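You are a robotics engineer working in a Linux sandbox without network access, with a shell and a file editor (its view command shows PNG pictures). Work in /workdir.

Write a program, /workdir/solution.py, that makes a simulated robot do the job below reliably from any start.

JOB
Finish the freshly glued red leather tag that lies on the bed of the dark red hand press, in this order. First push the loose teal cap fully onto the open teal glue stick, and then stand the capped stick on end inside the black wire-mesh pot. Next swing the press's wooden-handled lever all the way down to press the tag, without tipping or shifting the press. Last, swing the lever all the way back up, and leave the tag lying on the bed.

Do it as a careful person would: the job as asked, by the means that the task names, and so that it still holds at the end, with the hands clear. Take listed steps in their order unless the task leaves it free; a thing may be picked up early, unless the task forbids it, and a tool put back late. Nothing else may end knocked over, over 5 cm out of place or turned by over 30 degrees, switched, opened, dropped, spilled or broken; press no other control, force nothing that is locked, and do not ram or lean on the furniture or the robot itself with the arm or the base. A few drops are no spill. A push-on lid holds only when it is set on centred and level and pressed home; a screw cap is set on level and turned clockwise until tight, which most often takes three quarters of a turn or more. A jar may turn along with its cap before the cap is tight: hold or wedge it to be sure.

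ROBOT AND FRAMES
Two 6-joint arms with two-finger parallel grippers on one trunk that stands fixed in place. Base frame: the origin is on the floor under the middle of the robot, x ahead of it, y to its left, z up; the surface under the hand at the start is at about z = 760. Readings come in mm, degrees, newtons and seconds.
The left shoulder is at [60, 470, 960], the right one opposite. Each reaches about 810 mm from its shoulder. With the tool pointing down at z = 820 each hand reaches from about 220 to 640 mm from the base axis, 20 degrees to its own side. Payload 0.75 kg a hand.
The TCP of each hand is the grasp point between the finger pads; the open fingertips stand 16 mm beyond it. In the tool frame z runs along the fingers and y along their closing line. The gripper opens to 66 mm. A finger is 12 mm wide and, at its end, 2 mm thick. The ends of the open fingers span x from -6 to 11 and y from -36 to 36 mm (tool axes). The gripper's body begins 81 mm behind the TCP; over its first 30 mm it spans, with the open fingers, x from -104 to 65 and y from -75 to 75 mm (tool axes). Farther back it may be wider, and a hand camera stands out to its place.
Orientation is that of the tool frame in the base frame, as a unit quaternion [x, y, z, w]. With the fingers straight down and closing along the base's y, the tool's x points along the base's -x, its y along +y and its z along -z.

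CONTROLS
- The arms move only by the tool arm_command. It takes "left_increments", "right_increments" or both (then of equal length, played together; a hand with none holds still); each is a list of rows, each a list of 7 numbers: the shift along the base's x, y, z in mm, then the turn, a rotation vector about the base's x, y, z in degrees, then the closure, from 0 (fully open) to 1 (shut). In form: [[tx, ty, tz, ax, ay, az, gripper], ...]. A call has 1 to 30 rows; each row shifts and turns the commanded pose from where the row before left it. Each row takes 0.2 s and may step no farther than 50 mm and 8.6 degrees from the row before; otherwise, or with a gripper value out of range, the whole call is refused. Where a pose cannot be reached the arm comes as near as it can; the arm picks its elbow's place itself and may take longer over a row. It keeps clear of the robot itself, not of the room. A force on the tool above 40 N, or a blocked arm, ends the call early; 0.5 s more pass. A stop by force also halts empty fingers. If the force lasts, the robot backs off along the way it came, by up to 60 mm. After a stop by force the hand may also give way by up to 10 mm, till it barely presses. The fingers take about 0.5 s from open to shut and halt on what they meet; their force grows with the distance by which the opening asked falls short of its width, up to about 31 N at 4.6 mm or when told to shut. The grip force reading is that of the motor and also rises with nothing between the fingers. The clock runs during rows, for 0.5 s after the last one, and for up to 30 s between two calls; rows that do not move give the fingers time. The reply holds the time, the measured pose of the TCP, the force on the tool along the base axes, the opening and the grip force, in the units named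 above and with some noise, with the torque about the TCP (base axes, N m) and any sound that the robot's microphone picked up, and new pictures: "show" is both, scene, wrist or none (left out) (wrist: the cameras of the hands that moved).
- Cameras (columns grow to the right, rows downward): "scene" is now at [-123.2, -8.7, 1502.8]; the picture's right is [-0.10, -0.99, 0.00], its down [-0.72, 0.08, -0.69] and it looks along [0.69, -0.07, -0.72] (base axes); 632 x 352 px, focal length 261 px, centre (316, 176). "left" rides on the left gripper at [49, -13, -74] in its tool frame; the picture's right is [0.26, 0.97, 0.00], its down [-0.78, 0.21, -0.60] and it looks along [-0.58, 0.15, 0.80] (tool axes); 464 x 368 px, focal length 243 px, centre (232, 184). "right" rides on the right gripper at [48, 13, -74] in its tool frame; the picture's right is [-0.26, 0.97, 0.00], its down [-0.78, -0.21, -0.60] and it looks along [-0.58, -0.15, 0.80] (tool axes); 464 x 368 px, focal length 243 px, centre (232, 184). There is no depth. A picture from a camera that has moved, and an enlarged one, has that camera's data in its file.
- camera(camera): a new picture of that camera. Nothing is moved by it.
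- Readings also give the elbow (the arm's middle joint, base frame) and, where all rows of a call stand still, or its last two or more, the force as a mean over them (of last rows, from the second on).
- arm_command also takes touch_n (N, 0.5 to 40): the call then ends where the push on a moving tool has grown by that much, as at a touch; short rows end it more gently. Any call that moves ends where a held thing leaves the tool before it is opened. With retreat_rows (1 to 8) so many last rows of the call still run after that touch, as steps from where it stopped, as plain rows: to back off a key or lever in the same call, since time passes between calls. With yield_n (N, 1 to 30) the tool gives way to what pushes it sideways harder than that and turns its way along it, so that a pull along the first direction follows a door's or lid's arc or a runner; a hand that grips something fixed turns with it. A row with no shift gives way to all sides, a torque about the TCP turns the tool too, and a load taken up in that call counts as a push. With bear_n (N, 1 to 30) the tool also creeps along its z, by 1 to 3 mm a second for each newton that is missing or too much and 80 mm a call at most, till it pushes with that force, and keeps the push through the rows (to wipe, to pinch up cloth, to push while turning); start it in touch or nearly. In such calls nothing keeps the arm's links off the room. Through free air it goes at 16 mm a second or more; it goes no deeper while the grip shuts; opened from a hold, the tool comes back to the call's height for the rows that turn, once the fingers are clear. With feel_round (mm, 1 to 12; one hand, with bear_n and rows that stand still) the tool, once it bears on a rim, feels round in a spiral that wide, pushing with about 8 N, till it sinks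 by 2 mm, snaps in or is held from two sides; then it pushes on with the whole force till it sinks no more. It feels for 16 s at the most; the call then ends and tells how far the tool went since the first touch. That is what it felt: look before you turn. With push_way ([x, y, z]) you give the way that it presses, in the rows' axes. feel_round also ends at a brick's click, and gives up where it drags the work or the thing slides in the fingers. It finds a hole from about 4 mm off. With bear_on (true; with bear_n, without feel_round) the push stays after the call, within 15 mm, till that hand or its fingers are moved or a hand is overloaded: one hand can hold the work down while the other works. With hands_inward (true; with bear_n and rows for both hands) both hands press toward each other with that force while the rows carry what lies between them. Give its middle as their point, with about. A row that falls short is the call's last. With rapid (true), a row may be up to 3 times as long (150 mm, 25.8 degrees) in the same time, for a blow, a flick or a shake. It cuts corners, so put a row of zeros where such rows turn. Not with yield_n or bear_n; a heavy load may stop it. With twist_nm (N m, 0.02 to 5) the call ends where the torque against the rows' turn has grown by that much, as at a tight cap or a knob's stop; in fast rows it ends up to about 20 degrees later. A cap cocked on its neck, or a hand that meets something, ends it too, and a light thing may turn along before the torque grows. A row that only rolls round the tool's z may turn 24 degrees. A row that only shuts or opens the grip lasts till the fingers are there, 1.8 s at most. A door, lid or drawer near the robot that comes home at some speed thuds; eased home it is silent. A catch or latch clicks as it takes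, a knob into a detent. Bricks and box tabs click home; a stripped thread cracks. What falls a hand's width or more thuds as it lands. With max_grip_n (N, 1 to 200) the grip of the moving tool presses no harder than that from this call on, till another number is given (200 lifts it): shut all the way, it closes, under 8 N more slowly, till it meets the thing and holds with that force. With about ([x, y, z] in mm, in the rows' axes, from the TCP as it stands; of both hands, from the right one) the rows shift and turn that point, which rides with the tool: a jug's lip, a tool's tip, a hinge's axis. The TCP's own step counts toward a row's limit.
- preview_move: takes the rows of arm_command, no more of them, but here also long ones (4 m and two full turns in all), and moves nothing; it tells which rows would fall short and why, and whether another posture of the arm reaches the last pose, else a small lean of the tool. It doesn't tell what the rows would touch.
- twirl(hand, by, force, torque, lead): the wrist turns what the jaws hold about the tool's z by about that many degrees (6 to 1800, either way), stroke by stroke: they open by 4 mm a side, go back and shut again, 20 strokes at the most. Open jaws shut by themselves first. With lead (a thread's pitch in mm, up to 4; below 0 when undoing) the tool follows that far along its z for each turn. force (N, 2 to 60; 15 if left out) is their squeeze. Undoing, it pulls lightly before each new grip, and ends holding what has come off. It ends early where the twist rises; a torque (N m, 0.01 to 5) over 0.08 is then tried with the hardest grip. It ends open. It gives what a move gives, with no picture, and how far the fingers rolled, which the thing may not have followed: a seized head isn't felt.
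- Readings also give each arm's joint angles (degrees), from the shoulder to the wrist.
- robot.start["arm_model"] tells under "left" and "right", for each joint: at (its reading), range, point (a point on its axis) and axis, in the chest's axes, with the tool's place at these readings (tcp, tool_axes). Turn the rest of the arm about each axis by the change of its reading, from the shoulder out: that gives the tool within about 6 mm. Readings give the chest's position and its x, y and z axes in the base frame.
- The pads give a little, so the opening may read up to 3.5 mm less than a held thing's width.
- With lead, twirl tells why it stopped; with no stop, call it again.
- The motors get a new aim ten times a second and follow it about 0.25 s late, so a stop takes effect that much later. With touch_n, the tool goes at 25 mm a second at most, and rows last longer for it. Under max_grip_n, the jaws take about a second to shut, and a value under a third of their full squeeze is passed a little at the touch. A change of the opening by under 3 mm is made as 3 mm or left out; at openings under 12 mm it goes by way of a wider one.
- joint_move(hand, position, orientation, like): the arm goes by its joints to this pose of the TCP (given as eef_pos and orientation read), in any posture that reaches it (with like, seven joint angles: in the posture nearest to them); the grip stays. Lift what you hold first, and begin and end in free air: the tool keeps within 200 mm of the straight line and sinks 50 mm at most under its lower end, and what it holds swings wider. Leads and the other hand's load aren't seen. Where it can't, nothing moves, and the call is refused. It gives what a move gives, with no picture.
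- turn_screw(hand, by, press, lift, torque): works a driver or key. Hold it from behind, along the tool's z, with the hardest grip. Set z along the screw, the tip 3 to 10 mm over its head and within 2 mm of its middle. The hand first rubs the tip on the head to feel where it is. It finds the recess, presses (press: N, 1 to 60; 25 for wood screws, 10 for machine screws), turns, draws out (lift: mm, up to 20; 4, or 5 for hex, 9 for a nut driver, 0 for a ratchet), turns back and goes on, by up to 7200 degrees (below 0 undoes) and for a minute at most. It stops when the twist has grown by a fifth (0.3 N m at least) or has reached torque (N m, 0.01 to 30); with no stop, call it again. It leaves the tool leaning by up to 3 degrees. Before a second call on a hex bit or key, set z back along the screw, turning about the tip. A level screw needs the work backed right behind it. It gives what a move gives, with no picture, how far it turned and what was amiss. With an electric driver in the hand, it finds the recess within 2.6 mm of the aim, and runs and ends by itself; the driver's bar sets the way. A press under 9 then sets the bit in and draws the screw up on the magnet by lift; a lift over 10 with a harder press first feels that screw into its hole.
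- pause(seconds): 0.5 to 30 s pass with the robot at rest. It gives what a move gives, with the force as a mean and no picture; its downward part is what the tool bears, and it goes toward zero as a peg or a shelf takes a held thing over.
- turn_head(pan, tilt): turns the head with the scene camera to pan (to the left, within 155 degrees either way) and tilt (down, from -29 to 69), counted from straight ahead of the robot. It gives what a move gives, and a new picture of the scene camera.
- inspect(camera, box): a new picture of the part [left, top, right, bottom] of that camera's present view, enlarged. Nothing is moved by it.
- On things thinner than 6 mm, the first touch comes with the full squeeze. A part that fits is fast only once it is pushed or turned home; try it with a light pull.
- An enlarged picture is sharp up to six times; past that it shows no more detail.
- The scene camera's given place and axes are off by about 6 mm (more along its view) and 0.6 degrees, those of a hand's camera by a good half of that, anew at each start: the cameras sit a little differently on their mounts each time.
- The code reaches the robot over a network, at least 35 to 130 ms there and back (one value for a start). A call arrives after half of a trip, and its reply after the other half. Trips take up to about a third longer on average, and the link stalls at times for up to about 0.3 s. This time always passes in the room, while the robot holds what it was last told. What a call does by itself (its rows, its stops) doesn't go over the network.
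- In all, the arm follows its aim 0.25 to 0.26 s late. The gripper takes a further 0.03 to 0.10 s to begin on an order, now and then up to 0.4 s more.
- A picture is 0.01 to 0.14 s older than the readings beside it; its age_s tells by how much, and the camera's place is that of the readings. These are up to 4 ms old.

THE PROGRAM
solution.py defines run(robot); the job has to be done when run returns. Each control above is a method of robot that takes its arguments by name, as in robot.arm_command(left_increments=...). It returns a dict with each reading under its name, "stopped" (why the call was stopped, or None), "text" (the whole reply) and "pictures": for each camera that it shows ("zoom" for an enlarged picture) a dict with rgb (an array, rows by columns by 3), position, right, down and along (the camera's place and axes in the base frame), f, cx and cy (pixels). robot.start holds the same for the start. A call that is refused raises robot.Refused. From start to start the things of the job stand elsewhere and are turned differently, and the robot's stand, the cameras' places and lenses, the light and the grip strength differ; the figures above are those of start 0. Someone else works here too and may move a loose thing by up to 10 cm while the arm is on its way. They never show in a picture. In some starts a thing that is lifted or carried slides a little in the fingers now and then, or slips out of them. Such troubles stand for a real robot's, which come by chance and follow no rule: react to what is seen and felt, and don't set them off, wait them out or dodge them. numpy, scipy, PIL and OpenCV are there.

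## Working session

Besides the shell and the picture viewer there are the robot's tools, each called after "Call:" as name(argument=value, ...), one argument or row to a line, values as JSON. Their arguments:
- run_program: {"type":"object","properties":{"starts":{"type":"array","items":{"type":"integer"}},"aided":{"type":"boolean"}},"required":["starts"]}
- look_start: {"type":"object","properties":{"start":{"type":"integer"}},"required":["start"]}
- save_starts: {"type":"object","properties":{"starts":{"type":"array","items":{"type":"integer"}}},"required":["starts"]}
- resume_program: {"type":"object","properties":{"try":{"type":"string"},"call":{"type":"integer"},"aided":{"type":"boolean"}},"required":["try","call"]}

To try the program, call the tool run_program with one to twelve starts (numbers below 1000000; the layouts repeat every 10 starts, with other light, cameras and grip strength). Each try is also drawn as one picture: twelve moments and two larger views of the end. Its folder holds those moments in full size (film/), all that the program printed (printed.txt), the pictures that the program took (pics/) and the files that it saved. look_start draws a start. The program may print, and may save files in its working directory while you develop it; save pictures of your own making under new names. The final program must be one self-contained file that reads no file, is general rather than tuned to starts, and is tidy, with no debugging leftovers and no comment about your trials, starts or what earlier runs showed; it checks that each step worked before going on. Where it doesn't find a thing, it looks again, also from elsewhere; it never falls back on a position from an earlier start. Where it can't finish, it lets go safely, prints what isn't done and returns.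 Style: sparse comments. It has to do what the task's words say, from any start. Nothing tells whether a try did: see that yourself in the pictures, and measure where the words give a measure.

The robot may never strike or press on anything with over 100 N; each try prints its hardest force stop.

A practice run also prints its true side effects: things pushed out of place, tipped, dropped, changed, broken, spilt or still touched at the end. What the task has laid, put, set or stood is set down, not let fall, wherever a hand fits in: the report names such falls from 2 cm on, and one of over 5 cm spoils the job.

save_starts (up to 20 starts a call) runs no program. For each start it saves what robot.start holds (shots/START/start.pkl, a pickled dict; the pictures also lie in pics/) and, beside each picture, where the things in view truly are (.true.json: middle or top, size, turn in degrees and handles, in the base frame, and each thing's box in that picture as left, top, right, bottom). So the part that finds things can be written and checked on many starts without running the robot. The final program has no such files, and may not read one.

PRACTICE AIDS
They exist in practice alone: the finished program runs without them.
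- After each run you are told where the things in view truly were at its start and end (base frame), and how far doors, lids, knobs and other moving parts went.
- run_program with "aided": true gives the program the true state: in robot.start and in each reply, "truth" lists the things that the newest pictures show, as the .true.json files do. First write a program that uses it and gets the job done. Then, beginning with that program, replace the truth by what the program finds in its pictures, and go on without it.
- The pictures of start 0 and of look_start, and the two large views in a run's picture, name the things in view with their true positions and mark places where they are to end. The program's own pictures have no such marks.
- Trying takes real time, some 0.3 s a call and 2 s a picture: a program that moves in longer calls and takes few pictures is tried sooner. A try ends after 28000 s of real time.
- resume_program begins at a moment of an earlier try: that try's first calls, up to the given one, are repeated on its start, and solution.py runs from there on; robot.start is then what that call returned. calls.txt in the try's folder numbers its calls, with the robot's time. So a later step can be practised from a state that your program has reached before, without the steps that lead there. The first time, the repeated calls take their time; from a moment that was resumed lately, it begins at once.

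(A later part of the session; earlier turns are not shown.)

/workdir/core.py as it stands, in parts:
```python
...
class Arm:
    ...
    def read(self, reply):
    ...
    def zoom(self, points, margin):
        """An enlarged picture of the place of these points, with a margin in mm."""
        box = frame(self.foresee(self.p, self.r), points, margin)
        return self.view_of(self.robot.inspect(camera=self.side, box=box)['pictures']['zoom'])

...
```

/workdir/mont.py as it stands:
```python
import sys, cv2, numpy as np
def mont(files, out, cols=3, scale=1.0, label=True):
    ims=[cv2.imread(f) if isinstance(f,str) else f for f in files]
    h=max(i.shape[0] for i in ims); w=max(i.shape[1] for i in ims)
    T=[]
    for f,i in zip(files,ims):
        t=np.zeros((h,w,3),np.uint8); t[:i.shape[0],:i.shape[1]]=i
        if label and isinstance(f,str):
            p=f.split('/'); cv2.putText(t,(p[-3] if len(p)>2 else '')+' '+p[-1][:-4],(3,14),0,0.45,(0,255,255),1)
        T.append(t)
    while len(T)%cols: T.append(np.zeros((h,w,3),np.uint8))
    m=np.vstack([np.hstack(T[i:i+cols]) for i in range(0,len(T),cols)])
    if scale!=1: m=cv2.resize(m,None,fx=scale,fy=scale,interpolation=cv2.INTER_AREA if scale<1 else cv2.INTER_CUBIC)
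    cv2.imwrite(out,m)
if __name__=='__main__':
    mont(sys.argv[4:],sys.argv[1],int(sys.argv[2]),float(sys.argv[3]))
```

Call:
run_program(
  starts=[320,321,322,323,324,325,326,327,328,329,330,331],
)

```text
start 320: the program ran to its end; ended at 298 s after 198 calls; force stops 0; side effects: none; picture: runs/043_start320/film.png
truly, at the start (base frame, mm): glue stick middle [470.0, -64.0, 797.0], turned 147.0 degrees; tool pot middle [571.0, -29.0, 809.0], turned 40.0 degrees; press lever middle [491.0, 100.0, 902.0], turned to -48.0 degrees (shut -48.0, open 1.0); red leather blank middle [498.0, 100.0, 791.0], turned -90.0 degrees; embossing press middle [467.0, 100.0, 792.0], turned -90.0 degrees; glue cap middle [430.0, -150.0, 770.0], turned -90.0 degrees; torn envelope middle [547.0, -190.0, 782.0], turned -90.0 degrees; purple gem jar middle [542.0, -247.0, 782.0], turned -90.0 degrees; brad box middle [549.0, -188.0, 767.0], turned -90.0 degrees; topaz gem jar middle [562.0, -247.0, 782.0], turned -90.0 degrees; gilding wax lid middle [600.0, 330.0, 778.0], turned -90.0 degrees
truly, at the end (base frame, mm): glue stick middle [584.0, -18.0, 801.0], turned 143.0 degrees; tool pot middle [570.0, -32.0, 809.0], turned 40.0 degrees; press lever middle [491.0, 100.0, 902.0], turned to -48.0 degrees (shut -48.0, open 1.0); microfibre cloth middle [387.0, 483.0, 763.0], its own corners [[265.0, 609.0, 763.0], [260.0, 370.0, 764.0], [502.0, 363.0, 763.0], [506.0, 601.0, 763.0]], 100% lying open; purple gem jar middle [542.0, -247.0, 782.0], turned -90.0 degrees; gold star snap box middle [557.0, -355.0, 773.0], turned -91.0 degrees
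truly, parts that move: press lever turns from -48 (shut) to 1 (open) degrees: -48 at the start, -48 to 0.3 on the way, -48 at the end; organiser lid turns from 0 (shut) to 144 (open) degrees: 144.1 at the start, 144.1 to 144.1 on the way, 144.1 at the end
Trouble: the cap does not go on.
Done: the capped stick stands in the pot and the tag is pressed.

start 321: the program ran to its end; ended at 174 s after 152 calls; force stops 0; side effects: none; picture: runs/043_start321/film.png
truly, at the start (base frame, mm): glue stick middle [336.0, -11.0, 797.0], turned -54.0 degrees; tool pot middle [524.0, -69.0, 809.0], turned -160.0 degrees; press lever middle [491.0, 100.0, 902.0], turned to -48.0 degrees (shut -48.0, open 1.0); red leather blank middle [498.0, 100.0, 791.0], turned -90.0 degrees; embossing press middle [467.0, 100.0, 792.0], turned -90.0 degrees; glue cap middle [430.0, -150.0, 770.0], turned -90.0 degrees; torn envelope middle [547.0, -190.0, 782.0], turned -90.0 degrees
truly, at the end (base frame, mm): glue stick middle [534.0, -62.0, 801.0], turned -73.0 degrees; tool pot middle [524.0, -69.0, 809.0], turned -160.0 degrees; press lever middle [491.0, 100.0, 902.0], turned to -48.0 degrees (shut -48.0, open 1.0); microfibre cloth middle [387.0, 483.0, 763.0], its own corners [[265.0, 609.0, 763.0], [260.0, 370.0, 764.0], [502.0, 363.0, 763.0], [506.0, 602.0, 763.0]], 100% lying open; eyelet pot lid middle [549.0, -411.0, 788.0], turned -90.0 degrees; purple gem jar middle [542.0, -247.0, 782.0], turned -90.0 degrees; gold star snap box middle [557.0, -355.0, 773.0], turned -91.0 degrees
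truly, parts that move: press lever turns from -48 (shut) to 1 (open) degrees: -48 at the start, -48 to 0.3 on the way, -48 at the end; teal setter grip slides from 0 (shut) to 40 (open) mm: -0 at the start, -0 to -0 on the way, -0 at the end; red setter grip slides from 0 (shut) to 40 (open) mm: -0 at the start, -0 to -0 on the way, -0 at the end; organiser lid turns from 0 (shut) to 144 (open) degrees: 144.1 at the start, 144.1 to 144.1 on the way, 144.1 at the end
Done: the capped stick stands in the pot and the tag is pressed.

start 322: the program ran to its end; ended at 175 s after 148 calls; force stops 0; side effects: none; picture: runs/043_start322/film.png
truly, at the start (base frame, mm): glue stick middle [478.0, -99.0, 797.0], turned -105.0 degrees; tool pot middle [566.0, -23.0, 809.0], turned -150.0 degrees; press lever middle [491.0, 100.0, 902.0], turned to -48.0 degrees (shut -48.0, open 1.0); glue cap middle [430.0, -150.0, 770.0], turned -90.0 degrees; red leather blank middle [498.0, 100.0, 791.0], turned -90.0 degrees; embossing press middle [467.0, 100.0, 792.0], turned -90.0 degrees; torn envelope middle [547.0, -190.0, 782.0], turned -90.0 degrees; purple gem jar middle [542.0, -247.0, 782.0], turned -90.0 degrees; brad box middle [549.0, -188.0, 767.0], turned -90.0 degrees; topaz gem jar middle [562.0, -247.0, 782.0], turned -90.0 degrees; amber gem jar middle [582.0, -247.0, 782.0], turned -90.0 degrees; ribbon slide middle [557.0, -302.0, 763.0], turned -90.0 degrees
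truly, at the end (base frame, mm): glue stick middle [582.0, -7.0, 801.0], turned -104.0 degrees; tool pot middle [566.0, -23.0, 809.0], turned -149.0 degrees; press lever middle [491.0, 100.0, 902.0], turned to -48.0 degrees (shut -48.0, open 1.0); microfibre cloth middle [387.0, 483.0, 763.0], its own corners [[265.0, 609.0, 763.0], [260.0, 370.0, 764.0], [502.0, 363.0, 763.0], [506.0, 601.0, 763.0]], 100% lying open; purple gem jar middle [542.0, -247.0, 782.0], turned -90.0 degrees; gold star snap box middle [557.0, -355.0, 773.0], turned -91.0 degrees; ribbon slide middle [557.0, -302.0, 763.0], turned -90.0 degrees; red leather blank middle [498.0, 100.0, 791.0], turned -90.0 degrees
truly, parts that move: press lever turns from -48 (shut) to 1 (open) degrees: -48 at the start, -48 to 0.3 on the way, -48 at the end; teal setter grip slides from 0 (shut) to 40 (open) mm: -0 at the start, -0 to -0 on the way, -0 at the end; organiser lid turns from 0 (shut) to 144 (open) degrees: 144.1 at the start, 144.1 to 144.1 on the way, 144.1 at the end
Done: the capped stick stands in the pot and the tag is pressed.

start 323: the program ran to its end; ended at 185 s after 151 calls; force stops 0; side effects: none; picture: runs/043_start323/film.png
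truly, at the start (base frame, mm): glue stick middle [465.0, -86.0, 797.0], turned 156.0 degrees; tool pot middle [589.0, -89.0, 809.0], turned -29.0 degrees; press lever middle [491.0, 100.0, 902.0], turned to -48.0 degrees (shut -48.0, open 1.0); glue cap middle [430.0, -150.0, 770.0], turned -90.0 degrees; red leather blank middle [498.0, 100.0, 791.0], turned -90.0 degrees; embossing press middle [467.0, 100.0, 792.0], turned -90.0 degrees; torn envelope middle [547.0, -190.0, 782.0], turned -90.0 degrees; purple gem jar middle [542.0, -247.0, 782.0], turned -90.0 degrees
truly, at the end (base frame, mm): glue stick middle [607.0, -79.0, 801.0], turned 150.0 degrees; tool pot middle [589.0, -89.0, 809.0], turned -29.0 degrees; press lever middle [491.0, 100.0, 902.0], turned to -48.0 degrees (shut -48.0, open 1.0); microfibre cloth middle [387.0, 483.0, 763.0], its own corners [[265.0, 609.0, 763.0], [260.0, 370.0, 764.0], [502.0, 363.0, 763.0], [506.0, 602.0, 763.0]], 100% lying open; eyelet pot lid middle [549.0, -411.0, 788.0], turned -90.0 degrees; purple gem jar middle [542.0, -247.0, 782.0], turned -90.0 degrees; gold star snap box middle [557.0, -355.0, 773.0], turned -91.0 degrees; red leather blank middle [498.0, 100.0, 791.0], turned -90.0 degrees
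truly, parts that move: press lever turns from -48 (shut) to 1 (open) degrees: -48 at the start, -48 to 0.3 on the way, -48 at the end; teal setter grip slides from 0 (shut) to 40 (open) mm: -0 at the start, -0 to -0 on the way, -0 at the end; red setter grip slides from 0 (shut) to 40 (open) mm: -0 at the start, -0 to -0 on the way, -0 at the end; organiser lid turns from 0 (shut) to 144 (open) degrees: 144.1 at the start, 144.1 to 144.1 on the way, 144.1 at the end
Done: the capped stick stands in the pot and the tag is pressed.

start 324: the program ran to its end; ended at 191 s after 155 calls; force stops 0; side effects: none; picture: runs/043_start324/film.png
truly, at the start (base frame, mm): glue stick middle [372.0, -107.0, 797.0], turned -122.0 degrees; tool pot middle [509.0, -94.0, 809.0], turned 0.0 degrees; press lever middle [491.0, 50.0, 902.0], turned to -48.0 degrees (shut -48.0, open 1.0); glue cap middle [430.0, -200.0, 770.0], turned -90.0 degrees; red leather blank middle [498.0, 50.0, 791.0], turned -90.0 degrees; embossing press middle [467.0, 50.0, 792.0], turned -90.0 degrees; torn envelope middle [547.0, -240.0, 782.0], turned -90.0 degrees
truly, at the end (base frame, mm): glue stick middle [522.0, -85.0, 801.0], turned -130.0 degrees; tool pot middle [509.0, -94.0, 809.0], turned 0.0 degrees; press lever middle [491.0, 50.0, 902.0], turned to -48.0 degrees (shut -48.0, open 1.0); microfibre cloth middle [387.0, 433.0, 763.0], its own corners [[265.0, 559.0, 763.0], [260.0, 320.0, 764.0], [502.0, 313.0, 763.0], [506.0, 552.0, 763.0]], 100% lying open; purple gem jar middle [542.0, -297.0, 782.0], turned -90.0 degrees; torn envelope middle [547.0, -240.0, 782.0], turned -90.0 degrees; glue cap middle [522.0, -85.0, 833.0], turned -87.0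 degrees; topaz gem jar middle [562.0, -297.0, 782.0], turned -90.0 degrees; gold star snap box middle [557.0, -405.0, 773.0], turned -91.0 degrees; ribbon slide middle [557.0, -352.0, 763.0], turned -90.0 degrees; brad box middle [549.0, -238.0, 767.0], turned -90.0 degrees
truly, parts that move: press lever turns from -48 (shut) to 1 (open) degrees: -48 at the start, -48 to 0.3 on the way, -48 at the end; teal setter grip slides from 0 (shut) to 40 (open) mm: -0 at the start, -0 to -0 on the way, -0 at the end; organiser lid turns from 0 (shut) to 144 (open) degrees: 144.1 at the start, 144.1 to 144.1 on the way, 144.1 at the end; red setter grip slides from 0 (shut) to 40 (open) mm: -0 at the start, -0 to -0 on the way, -0 at the end
Done: the capped stick stands in the pot and the tag is pressed.

start 325: the program ran to its end; ended at 180 s after 148 calls; force stops 0; side effects: none; picture: runs/043_start325/film.png
truly, at the start (base frame, mm): glue stick middle [356.0, 16.0, 797.0], turned -97.0 degrees; tool pot middle [534.0, 11.0, 809.0], turned 151.0 degrees; press lever middle [541.0, 150.0, 902.0], turned to -48.0 degrees (shut -48.0, open 1.0); glue cap middle [480.0, -100.0, 770.0], turned -90.0 degrees; red leather blank middle [548.0, 150.0, 791.0], turned -90.0 degrees; embossing press middle [517.0, 150.0, 792.0], turned -90.0 degrees; torn envelope middle [597.0, -140.0, 782.0], turned -90.0 degrees
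truly, at the end (base frame, mm): glue stick middle [550.0, -5.0, 801.0], turned -84.0 degrees; tool pot middle [534.0, 11.0, 809.0], turned 151.0 degrees; press lever middle [541.0, 150.0, 902.0], turned to -48.0 degrees (shut -48.0, open 1.0); microfibre cloth middle [437.0, 533.0, 763.0], its own corners [[315.0, 659.0, 763.0], [310.0, 420.0, 764.0], [552.0, 413.0, 763.0], [556.0, 651.0, 763.0]], 100% lying open
truly, parts that move: press lever turns from -48 (shut) to 1 (open) degrees: -48 at the start, -48 to 0.3 on the way, -48 at the end; teal setter grip slides from 0 (shut) to 40 (open) mm: -0 at the start, -0 to -0 on the way, -0 at the end; red setter grip slides from 0 (shut) to 40 (open) mm: -0 at the start, -0 to -0 on the way, -0 at the end
Done: the capped stick stands in the pot and the tag is pressed.

start 326: the program ran to its end; ended at 179 s after 156 calls; force stops 0; side effects: none; picture: runs/043_start326/film.png
truly, at the start (base frame, mm): glue stick middle [354.0, 52.0, 797.0], turned 40.0 degrees; tool pot middle [507.0, 0.0, 809.0], turned 11.0 degrees; press lever middle [491.0, 150.0, 902.0], turned to -48.0 degrees (shut -48.0, open 1.0); glue cap middle [430.0, -100.0, 770.0], turned -90.0 degrees; red leather blank middle [498.0, 150.0, 791.0], turned -90.0 degrees; embossing press middle [467.0, 150.0, 792.0], turned -90.0 degrees; torn envelope middle [547.0, -140.0, 782.0], turned -90.0 degrees; purple gem jar middle [542.0, -197.0, 782.0], turned -90.0 degrees; topaz gem jar middle [562.0, -197.0, 782.0], turned -90.0 degrees; amber gem jar middle [582.0, -197.0, 782.0], turned -90.0 degrees
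truly, at the end (base frame, mm): glue stick middle [519.0, 12.0, 801.0], turned 29.0 degrees; tool pot middle [507.0, 0.0, 809.0], turned 11.0 degrees; press lever middle [491.0, 150.0, 902.0], turned to -48.0 degrees (shut -48.0, open 1.0); microfibre cloth middle [387.0, 533.0, 763.0], its own corners [[265.0, 659.0, 763.0], [260.0, 420.0, 764.0], [502.0, 413.0, 763.0], [506.0, 651.0, 763.0]], 100% lying open; red leather blank middle [498.0, 150.0, 791.0], turned -90.0 degrees; embossing press middle [467.0, 150.0, 792.0], turned -90.0 degrees; gold star snap box middle [557.0, -305.0, 773.0], turned -91.0 degrees
truly, parts that move: press lever turns from -48 (shut) to 1 (open) degrees: -48 at the start, -48 to 0.3 on the way, -48 at the end; organiser lid turns from 0 (shut) to 144 (open) degrees: 144.1 at the start, 144.1 to 144.1 on the way, 144.1 at the end
Done: the capped stick stands in the pot and the tag is pressed.

start 327: the program ran to its end; ended at 168 s after 146 calls; force stops 0; side effects: none; picture: runs/043_start327/film.png
truly, at the start (base frame, mm): glue stick middle [309.0, -57.0, 797.0], turned -66.0 degrees; tool pot middle [649.0, 154.0, 809.0], turned -123.0 degrees; press lever middle [491.0, 200.0, 902.0], turned to -48.0 degrees (shut -48.0, open 1.0); glue cap middle [430.0, -50.0, 770.0], turned -90.0 degrees; torn envelope middle [547.0, -90.0, 782.0], turned -90.0 degrees; purple gem jar middle [542.0, -147.0, 782.0], turned -90.0 degrees; red leather blank middle [498.0, 200.0, 791.0], turned -90.0 degrees; topaz gem jar middle [562.0, -147.0, 782.0], turned -90.0 degrees; embossing press middle [467.0, 200.0, 792.0], turned -90.0 degrees; amber gem jar middle [582.0, -147.0, 782.0], turned -90.0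 degrees; ribbon slide middle [557.0, -202.0, 763.0], turned -90.0 degrees; mauve gem jar middle [602.0, -147.0, 782.0], turned -90.0 degrees; gold star snap box middle [557.0, -255.0, 773.0], turned -91.0 degrees
truly, at the end (base frame, mm): glue stick middle [668.0, 144.0, 801.0], turned -29.0 degrees; tool pot middle [649.0, 154.0, 809.0], turned -123.0 degrees; press lever middle [491.0, 200.0, 902.0], turned to -48.0 degrees (shut -48.0, open 1.0); red leather blank middle [498.0, 200.0, 791.0], turned -90.0 degrees; embossing press middle [467.0, 200.0, 792.0], turned -90.0 degrees; microfibre cloth middle [387.0, 583.0, 763.0], its own corners [[265.0, 709.0, 763.0], [260.0, 470.0, 764.0], [502.0, 463.0, 763.0], [506.0, 701.0, 763.0]], 100% lying open; gold star snap box middle [557.0, -255.0, 773.0], turned -91.0 degrees
truly, parts that move: press lever turns from -48 (shut) to 1 (open) degrees: -48 at the start, -48 to 0.3 on the way, -48 at the end; teal setter grip slides from 0 (shut) to 40 (open) mm: -0 at the start, -0 to -0 on the way, -0 at the end; red setter grip slides from 0 (shut) to 40 (open) mm: -0 at the start, -0 to -0 on the way, -0 at the end
Done: the capped stick stands in the pot and the tag is pressed.

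start 328: the program ran to its end; ended at 179 s after 148 calls; force stops 0; side effects: none; picture: runs/043_start328/film.png
truly, at the start (base frame, mm): glue stick middle [353.0, -113.0, 797.0], turned 70.0 degrees; tool pot middle [454.0, -46.0, 809.0], turned 67.0 degrees; press lever middle [491.0, 100.0, 902.0], turned to -48.0 degrees (shut -48.0, open 1.0); red leather blank middle [498.0, 100.0, 791.0], turned -90.0 degrees; embossing press middle [467.0, 100.0, 792.0], turned -90.0 degrees; glue cap middle [430.0, -150.0, 770.0], turned -90.0 degrees
truly, at the end (base frame, mm): glue stick middle [460.0, -37.0, 801.0], turned 68.0 degrees; tool pot middle [454.0, -46.0, 809.0], turned 67.0 degrees; press lever middle [491.0, 100.0, 902.0], turned to -48.0 degrees (shut -48.0, open 1.0); microfibre cloth middle [387.0, 483.0, 763.0], its own corners [[265.0, 609.0, 763.0], [260.0, 370.0, 764.0], [502.0, 363.0, 763.0], [506.0, 601.0, 763.0]], 100% lying open; eyelet pot lid middle [549.0, -411.0, 788.0], turned -90.0 degrees; purple gem jar middle [542.0, -247.0, 782.0], turned -90.0 degrees; gold star snap box middle [557.0, -355.0, 773.0], turned -91.0 degrees; glue cap middle [460.0, -37.0, 833.0], turned -81.0 degrees; ribbon slide middle [557.0, -302.0, 763.0], turned -90.0 degrees; topaz gem jar middle [562.0, -247.0, 782.0], turned -90.0 degrees
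truly, parts that move: press lever turns from -48 (shut) to 1 (open) degrees: -48 at the start, -48 to 0.3 on the way, -48 at the end; teal setter grip slides from 0 (shut) to 40 (open) mm: -0 at the start, -0 to -0 on the way, -0 at the end
Done: the capped stick stands in the pot and the tag is pressed.

start 329: the program ran to its end; ended at 191 s after 158 calls; force stops 0; side effects: none; picture: runs/043_start329/film.png
truly, at the start (base frame, mm): glue stick middle [417.0, -35.0, 797.0], turned 123.0 degrees; tool pot middle [582.0, -33.0, 809.0], turned -3.0 degrees; press lever middle [491.0, 100.0, 902.0], turned to -48.0 degrees (shut -48.0, open 1.0); red leather blank middle [498.0, 100.0, 791.0], turned -90.0 degrees; embossing press middle [467.0, 100.0, 792.0], turned -90.0 degrees; glue cap middle [430.0, -150.0, 770.0], turned -90.0 degrees
truly, at the end (base frame, mm): glue stick middle [596.0, -21.0, 801.0], turned 133.0 degrees; tool pot middle [578.0, -34.0, 809.0], turned -3.0 degrees; press lever middle [491.0, 100.0, 902.0], turned to -48.0 degrees (shut -48.0, open 1.0); microfibre cloth middle [387.0, 483.0, 763.0], its own corners [[265.0, 609.0, 763.0], [260.0, 370.0, 764.0], [502.0, 363.0, 763.0], [506.0, 602.0, 763.0]], 100% lying open; purple gem jar middle [542.0, -247.0, 782.0], turned -90.0 degrees; gold star snap box middle [557.0, -355.0, 773.0], turned -91.0 degrees
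truly, parts that move: press lever turns from -48 (shut) to 1 (open) degrees: -48 at the start, -48 to 0.3 on the way, -48 at the end; teal setter grip slides from 0 (shut) to 40 (open) mm: -0 at the start, -0 to -0 on the way, -0 at the end; organiser lid turns from 0 (shut) to 144 (open) degrees: 144.1 at the start, 144.1 to 144.1 on the way, 144.1 at the end
Done: the capped stick stands in the pot and the tag is pressed.

start 330: the program ran to its end; ended at 200 s after 168 calls; force stops 0; side effects: none; picture: runs/043_start330/film.png
truly, at the start (base frame, mm): glue stick middle [470.0, -64.0, 797.0], turned 147.0 degrees; tool pot middle [571.0, -29.0, 809.0], turned 40.0 degrees; press lever middle [491.0, 100.0, 902.0], turned to -48.0 degrees (shut -48.0, open 1.0); red leather blank middle [498.0, 100.0, 791.0], turned -90.0 degrees; embossing press middle [467.0, 100.0, 792.0], turned -90.0 degrees; glue cap middle [430.0, -150.0, 770.0], turned -90.0 degrees
truly, at the end (base frame, mm): glue stick middle [588.0, -18.0, 801.0], turned 155.0 degrees; tool pot middle [569.0, -31.0, 809.0], turned 41.0 degrees; press lever middle [491.0, 100.0, 902.0], turned to -48.0 degrees (shut -48.0, open 1.0); microfibre cloth middle [387.0, 483.0, 763.0], its own corners [[265.0, 609.0, 763.0], [260.0, 370.0, 764.0], [502.0, 363.0, 763.0], [506.0, 602.0, 763.0]], 100% lying open; purple gem jar middle [542.0, -247.0, 782.0], turned -90.0 degrees; gold star snap box middle [557.0, -355.0, 773.0], turned -91.0 degrees
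truly, parts that move: press lever turns from -48 (shut) to 1 (open) degrees: -48 at the start, -48 to 0.3 on the way, -48 at the end; organiser lid turns from 0 (shut) to 144 (open) degrees: 144.1 at the start, 144.1 to 144.1 on the way, 144.1 at the end; teal setter grip slides from 0 (shut) to 40 (open) mm: -0 at the start, -0 to -0 on the way, -0 at the end
Done: the capped stick stands in the pot and the tag is pressed.

start 331: the program ran to its end; ended at 186 s after 149 calls; force stops 0; side effects: none; picture: runs/043_start331/film.png
truly, at the start (base frame, mm): glue stick middle [336.0, -11.0, 797.0], turned -54.0 degrees; tool pot middle [524.0, -69.0, 809.0], turned -160.0 degrees; press lever middle [491.0, 100.0, 902.0], turned to -48.0 degrees (shut -48.0, open 1.0); glue cap middle [430.0, -150.0, 770.0], turned -90.0 degrees; red leather blank middle [498.0, 100.0, 791.0], turned -90.0 degrees; embossing press middle [467.0, 100.0, 792.0], turned -90.0 degrees; torn envelope middle [547.0, -190.0, 782.0], turned -90.0 degrees; purple gem jar middle [542.0, -247.0, 782.0], turned -90.0 degrees
truly, at the end (base frame, mm): glue stick middle [538.0, -57.0, 801.0], turned -70.0 degrees; tool pot middle [524.0, -69.0, 809.0], turned -160.0 degrees; press lever middle [491.0, 100.0, 902.0], turned to -48.0 degrees (shut -48.0, open 1.0); microfibre cloth middle [387.0, 483.0, 763.0], its own corners [[265.0, 609.0, 763.0], [260.0, 370.0, 764.0], [502.0, 363.0, 763.0], [506.0, 601.0, 763.0]], 100% lying open; purple gem jar middle [542.0, -247.0, 782.0], turned -90.0 degrees; gold star snap box middle [557.0, -355.0, 773.0], turned -91.0 degrees; ribbon slide middle [557.0, -302.0, 763.0], turned -90.0 degrees
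truly, parts that move: press lever turns from -48 (shut) to 1 (open) degrees: -48 at the start, -48 to 0.3 on the way, -48 at the end; organiser lid turns from 0 (shut) to 144 (open) degrees: 144.1 at the start, 144.1 to 144.1 on the way, 144.1 at the end; red setter grip slides from 0 (shut) to 40 (open) mm: -0 at the start, -0 to -0 on the way, -0 at the end
Done: the capped stick stands in the pot and the tag is pressed.
```

View /workdir/runs/043_start320/film.png

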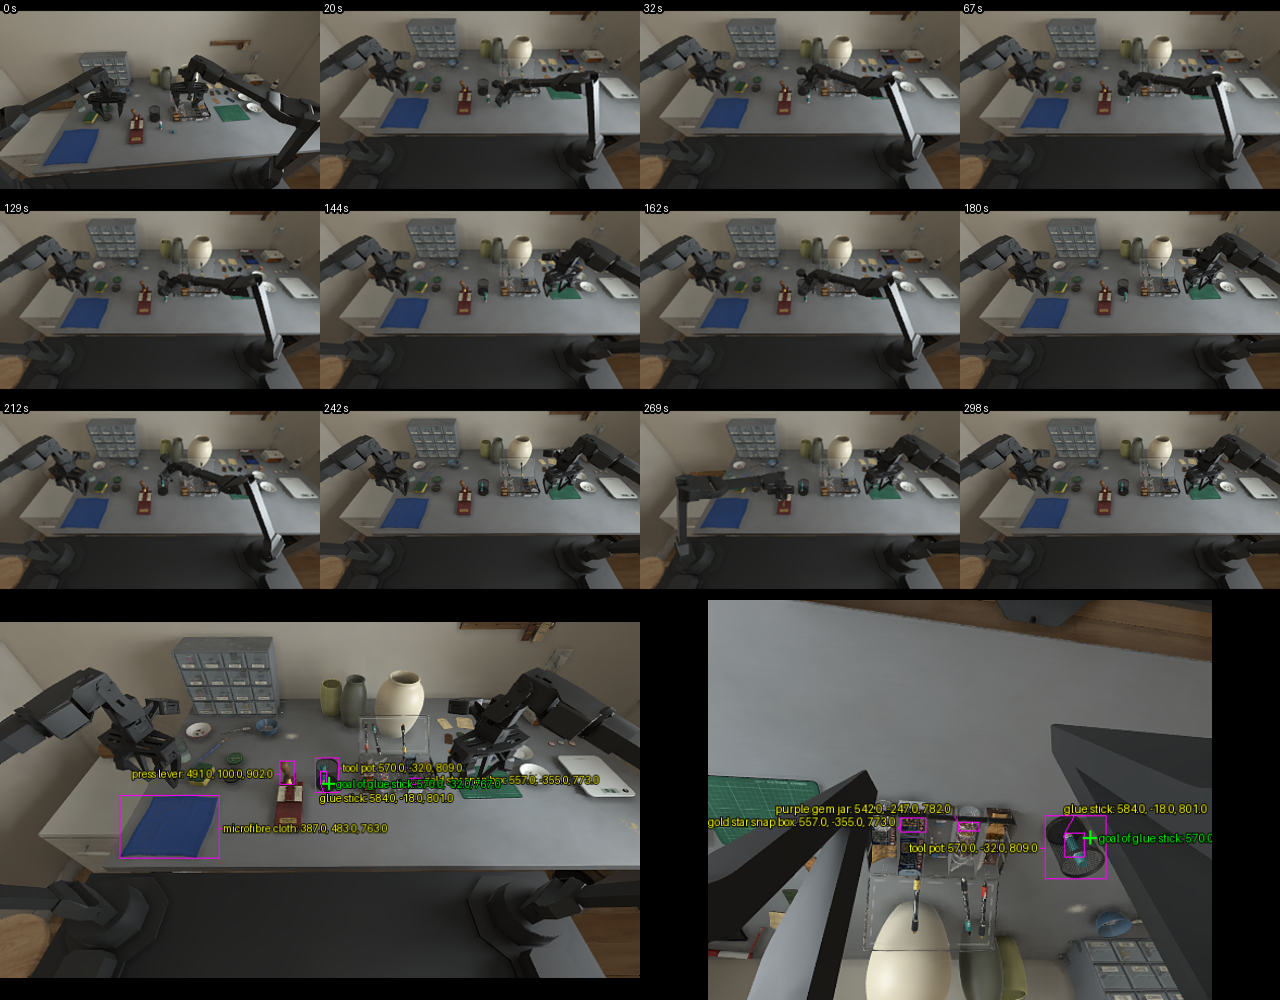

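```bash
cd /workdir; ls runs/043_start320 runs/043_start320/pics | head -30; sed -n 25,112p runs/043_start320/calls.txt | cut -c1-150; cat pic.py
```

```text
runs/043_start320:
calls.txt
film
film.png
pics
printed.txt
solution.py

runs/043_start320/pics:
000_left.json
000_left.png
000_right.json
000_right.png
000_scene.json
000_scene.png
001_left.json
001_left.png
002_right.json
002_right.png
005_scene.json
005_scene.png
006_zoom.json
006_zoom.png
007_zoom.json
007_zoom.png
008_zoom.json
008_zoom.png
011_right.json
011_right.png
012_zoom.json
25 27.2 s arm_command
26 27.3 s inspect
27 30.2 s arm_command
28 30.2 s inspect
29 30.4 s camera
30 30.5 s inspect
31 32.4 s arm_command
32 33.1 s arm_command
33 33.2 s inspect
34 33.3 s inspect
35 34.6 s arm_command
36 35.4 s arm_command
37 36.2 s arm_command
38 36.2 s inspect
39 37.5 s arm_command
40 37.6 s inspect
41 38.5 s arm_command
42 38.6 s inspect
43 45.2 s arm_command
44 45.3 s inspect
45 46.6 s arm_command
46 47.5 s arm_command
47 47.5 s inspect
48 66.8 s arm_command
49 67.6 s joint_move
50 67.7 s inspect
51 68.7 s arm_command
52 69.5 s arm_command
53 69.6 s inspect
54 87.7 s arm_command
55 88.5 s joint_move
56 88.5 s inspect
57 89.5 s arm_command
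58 90.2 s arm_command
59 90.3 s inspect
60 108.2 s arm_command
61 109.0 s joint_move
62 109.0 s inspect
63 110.1 s arm_command
64 110.9 s arm_command
65 111.0 s inspect
66 128.9 s arm_command
67 129.7 s joint_move
68 129.7 s inspect
69 131.0 s arm_command
70 132.0 s arm_command
71 133.1 s arm_command
72 134.5 s arm_command
73 136.1 s arm_command
74 137.7 s arm_command
75 140.1 s arm_command
76 144.2 s arm_command
77 145.3 s turn_head
78 145.4 s inspect
79 146.4 s inspect
80 151.4 s arm_command
81 151.5 s camera
82 151.6 s inspect
83 152.9 s arm_command
84 153.0 s inspect
85 155.0 s arm_command
86 155.7 s arm_command
87 156.5 s arm_command
88 157.3 s arm_command
89 157.3 s inspect
90 158.9 s arm_command
91 160.1 s arm_command
92 160.9 s arm_command
93 161.6 s arm_command
94 161.7 s inspect
95 163.0 s arm_command
96 163.0 s inspect
97 167.1 s arm_command
98 167.1 s inspect
99 168.9 s arm_command
100 169.9 s arm_command
101 170.7 s arm_command
102 171.8 s arm_command
103 173.2 s arm_command
104 174.8 s arm_command
105 179.4 s arm_command
106 180.4 s turn_head
107 180.5 s inspect
108 181.6 s inspect
109 186.6 s arm_command
110 186.7 s camera
111 186.7 s inspect
112 188.5 s arm_command
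import sys,pickle,cv2
from mont import mont
# pic.py cols scale run:call ...
ims=[];logs={}
for a in sys.argv[3:]:
    run,c=a.split(':'); 
    if run not in logs: logs[run]=pickle.load(open(f'/workdir/runs/{run}/log.pkl','rb'))
    c=int(c)
    while not logs[run][c][2].get('pictures'): c+=1
    im=list(logs[run][c][2]['pictures'].values())[0]['rgb'][:,:,::-1].copy(); cv2.putText(im,f'{run}:{c}',(3,14),0,0.5,(0,255,255)); ims.append(im)
mont(ims,'/workdir/v/a.png',int(sys.argv[1]),float(sys.argv[2]))
```

```bash
cd /workdir && python3 - <<'E'
import cv2
from mont import mont
ims=[]
for c in (42,44,47,50,56,62,68,84,96,98):
    im=cv2.imread(f'runs/043_start320/pics/{c:03d}_zoom.png'); cv2.putText(im,str(c),(3,24),0,0.9,(0,255,255),2); ims.append(im)
mont(ims,'v/a.png',5,0.6)
E
```

```text
[ WARN:0@0.013] global loadsave.cpp:275 findDecoder imread_('runs/043_start320/pics/044_zoom.png'): can't open/read file: check file path/integrity
[ WARN:0@0.022] global loadsave.cpp:275 findDecoder imread_('runs/043_start320/pics/056_zoom.png'): can't open/read file: check file path/integrity
[ WARN:0@0.022] global loadsave.cpp:275 findDecoder imread_('runs/043_start320/pics/062_zoom.png'): can't open/read file: check file path/integrity
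[ WARN:0@0.022] global loadsave.cpp:275 findDecoder imread_('runs/043_start320/pics/068_zoom.png'): can't open/read file: check file path/integrity
[ WARN:0@0.022] global loadsave.cpp:275 findDecoder imread_('runs/043_start320/pics/084_zoom.png'): can't open/read file: check file path/integrity
[ WARN:0@0.027] global loadsave.cpp:275 findDecoder imread_('runs/043_start320/pics/098_zoom.png'): can't open/read file: check file path/integrity
Traceback (most recent call last):
  File "<stdin>", line 6, in <module>
  File "/workdir/mont.py", line 4, in mont
    h=max(i.shape[0] for i in ims); w=max(i.shape[1] for i in ims)
  File "/workdir/mont.py", line 4, in <genexpr>
    h=max(i.shape[0] for i in ims); w=max(i.shape[1] for i in ims)
          ^^^^^^^
AttributeError: 'NoneType' object has no attribute 'shape'
```

View /workdir/v/a.png

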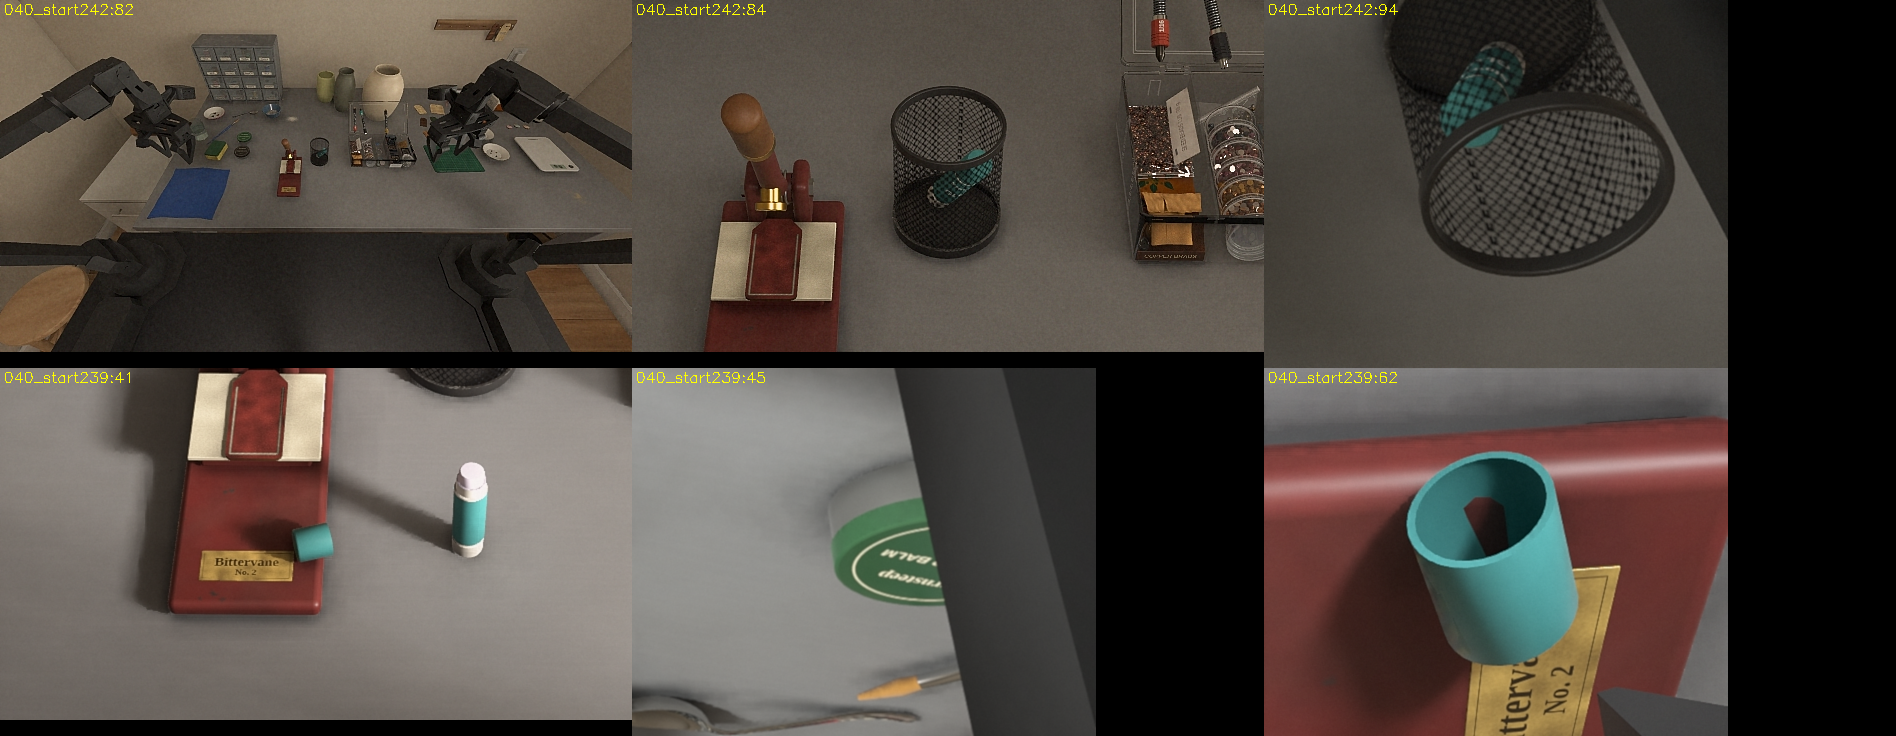

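```bash
cd /workdir && ls runs/043_start320/pics/*zoom.png | xargs -n1 basename | tr '\n' ' ' && python3 - <<'E'
import cv2,glob
from mont import mont
ims=[]
for f in sorted(glob.glob('runs/043_start320/pics/*zoom.png')):
    c=int(f.split('/')[-1][:3])
    if 38<=c<=100:
        im=cv2.resize(cv2.imread(f),(464,368)); cv2.putText(im,str(c),(3,24),0,0.9,(0,255,255),2); ims.append(im)
mont(ims[:10],'v/a.png',5,0.6)
E
```

```text
006_zoom.png 007_zoom.png 008_zoom.png 012_zoom.png 013_zoom.png 015_zoom.png 020_zoom.png 025_zoom.png 029_zoom.png 031_zoom.png 033_zoom.png 037_zoom.png 038_zoom.png 042_zoom.png 045_zoom.png 047_zoom.png 050_zoom.png 053_zoom.png 057_zoom.png 060_zoom.png 064_zoom.png 067_zoom.png 071_zoom.png 074_zoom.png 078_zoom.png 090_zoom.png 091_zoom.png 094_zoom.png 096_zoom.png 102_zoom.png 108_zoom.png 110_zoom.png 112_zoom.png 122_zoom.png 123_zoom.png 126_zoom.png 128_zoom.png 134_zoom.png 137_zoom.png 140_zoom.png 143_zoom.png 148_zoom.png 153_zoom.png 159_zoom.png 165_zoom.png 187_zoom.png 188_zoom.png 189_zoom.png 219_zoom.png 220_zoom.png 221_zoom.png 
```

View /workdir/v/a.png

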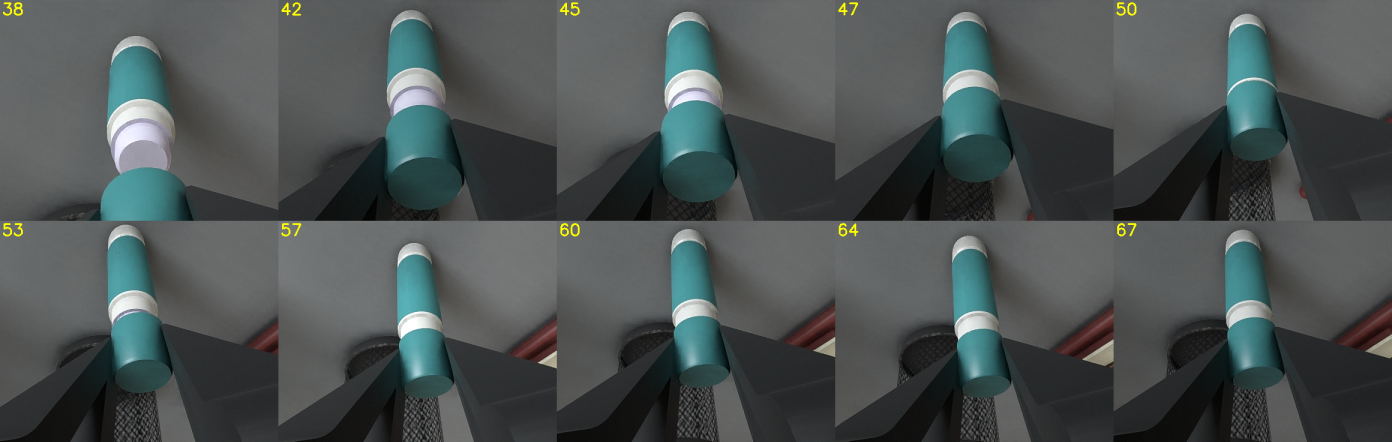

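```bash
cd /workdir && python3 - <<'E'
import glob,re
n=0;first=0
for f in sorted(glob.glob('runs/0[34]*/notes.txt')):
    L=open(f).read().splitlines(); out=[]; prev=None; pre=None
    for l in L:
        m=re.match(r'\[(\d+)\] rel (\S+) \[\s*(\S+)\s+(\S+)\s*\] (\S+)',l)
        if m: pre,prev=prev,m
        m=re.match(r'\[(\d+)\] push (\d+) (.*)',l)
        if m and prev and pre: out.append(f"c{m[1]} F{m[2]} {float(pre[2]):.1f}/{float(pre[5]):.1f}->{float(prev[2]):.1f}/{float(prev[5]):.1f} {m[3]}")
    if out:
        n+=1; first+= 'snap' in out[0]
        if len(out)>1: print(f.split('/')[1],' | '.join(out))
print(n,first)
E
```

```text
032_start57 c50 F12 70.4/2.9->59.3/6.3 [] | c55 F14 64.5/1.9->59.5/1.5 ['snap']
035_start104 c47 F12 71.8/3.3->66.1/2.9 [] | c52 F14 66.1/3.5->59.4/1.4 ['snap']
037_start213 c95 F12 69.3/3.7->59.4/7.0 [] | c100 F14 65.5/1.8->59.2/1.5 ['snap']
041_start303 c44 F12 70.0/3.4->59.5/7.5 [] | c49 F14 65.1/2.0->59.2/1.4 ['snap']
042_start239 c220 F12 70.3/2.8->65.7/1.9 [] | c226 F14 65.4/4.7->66.2/0.9 [] | c231 F17 65.0/7.2->58.9/1.0 ['snap']
51 46
```

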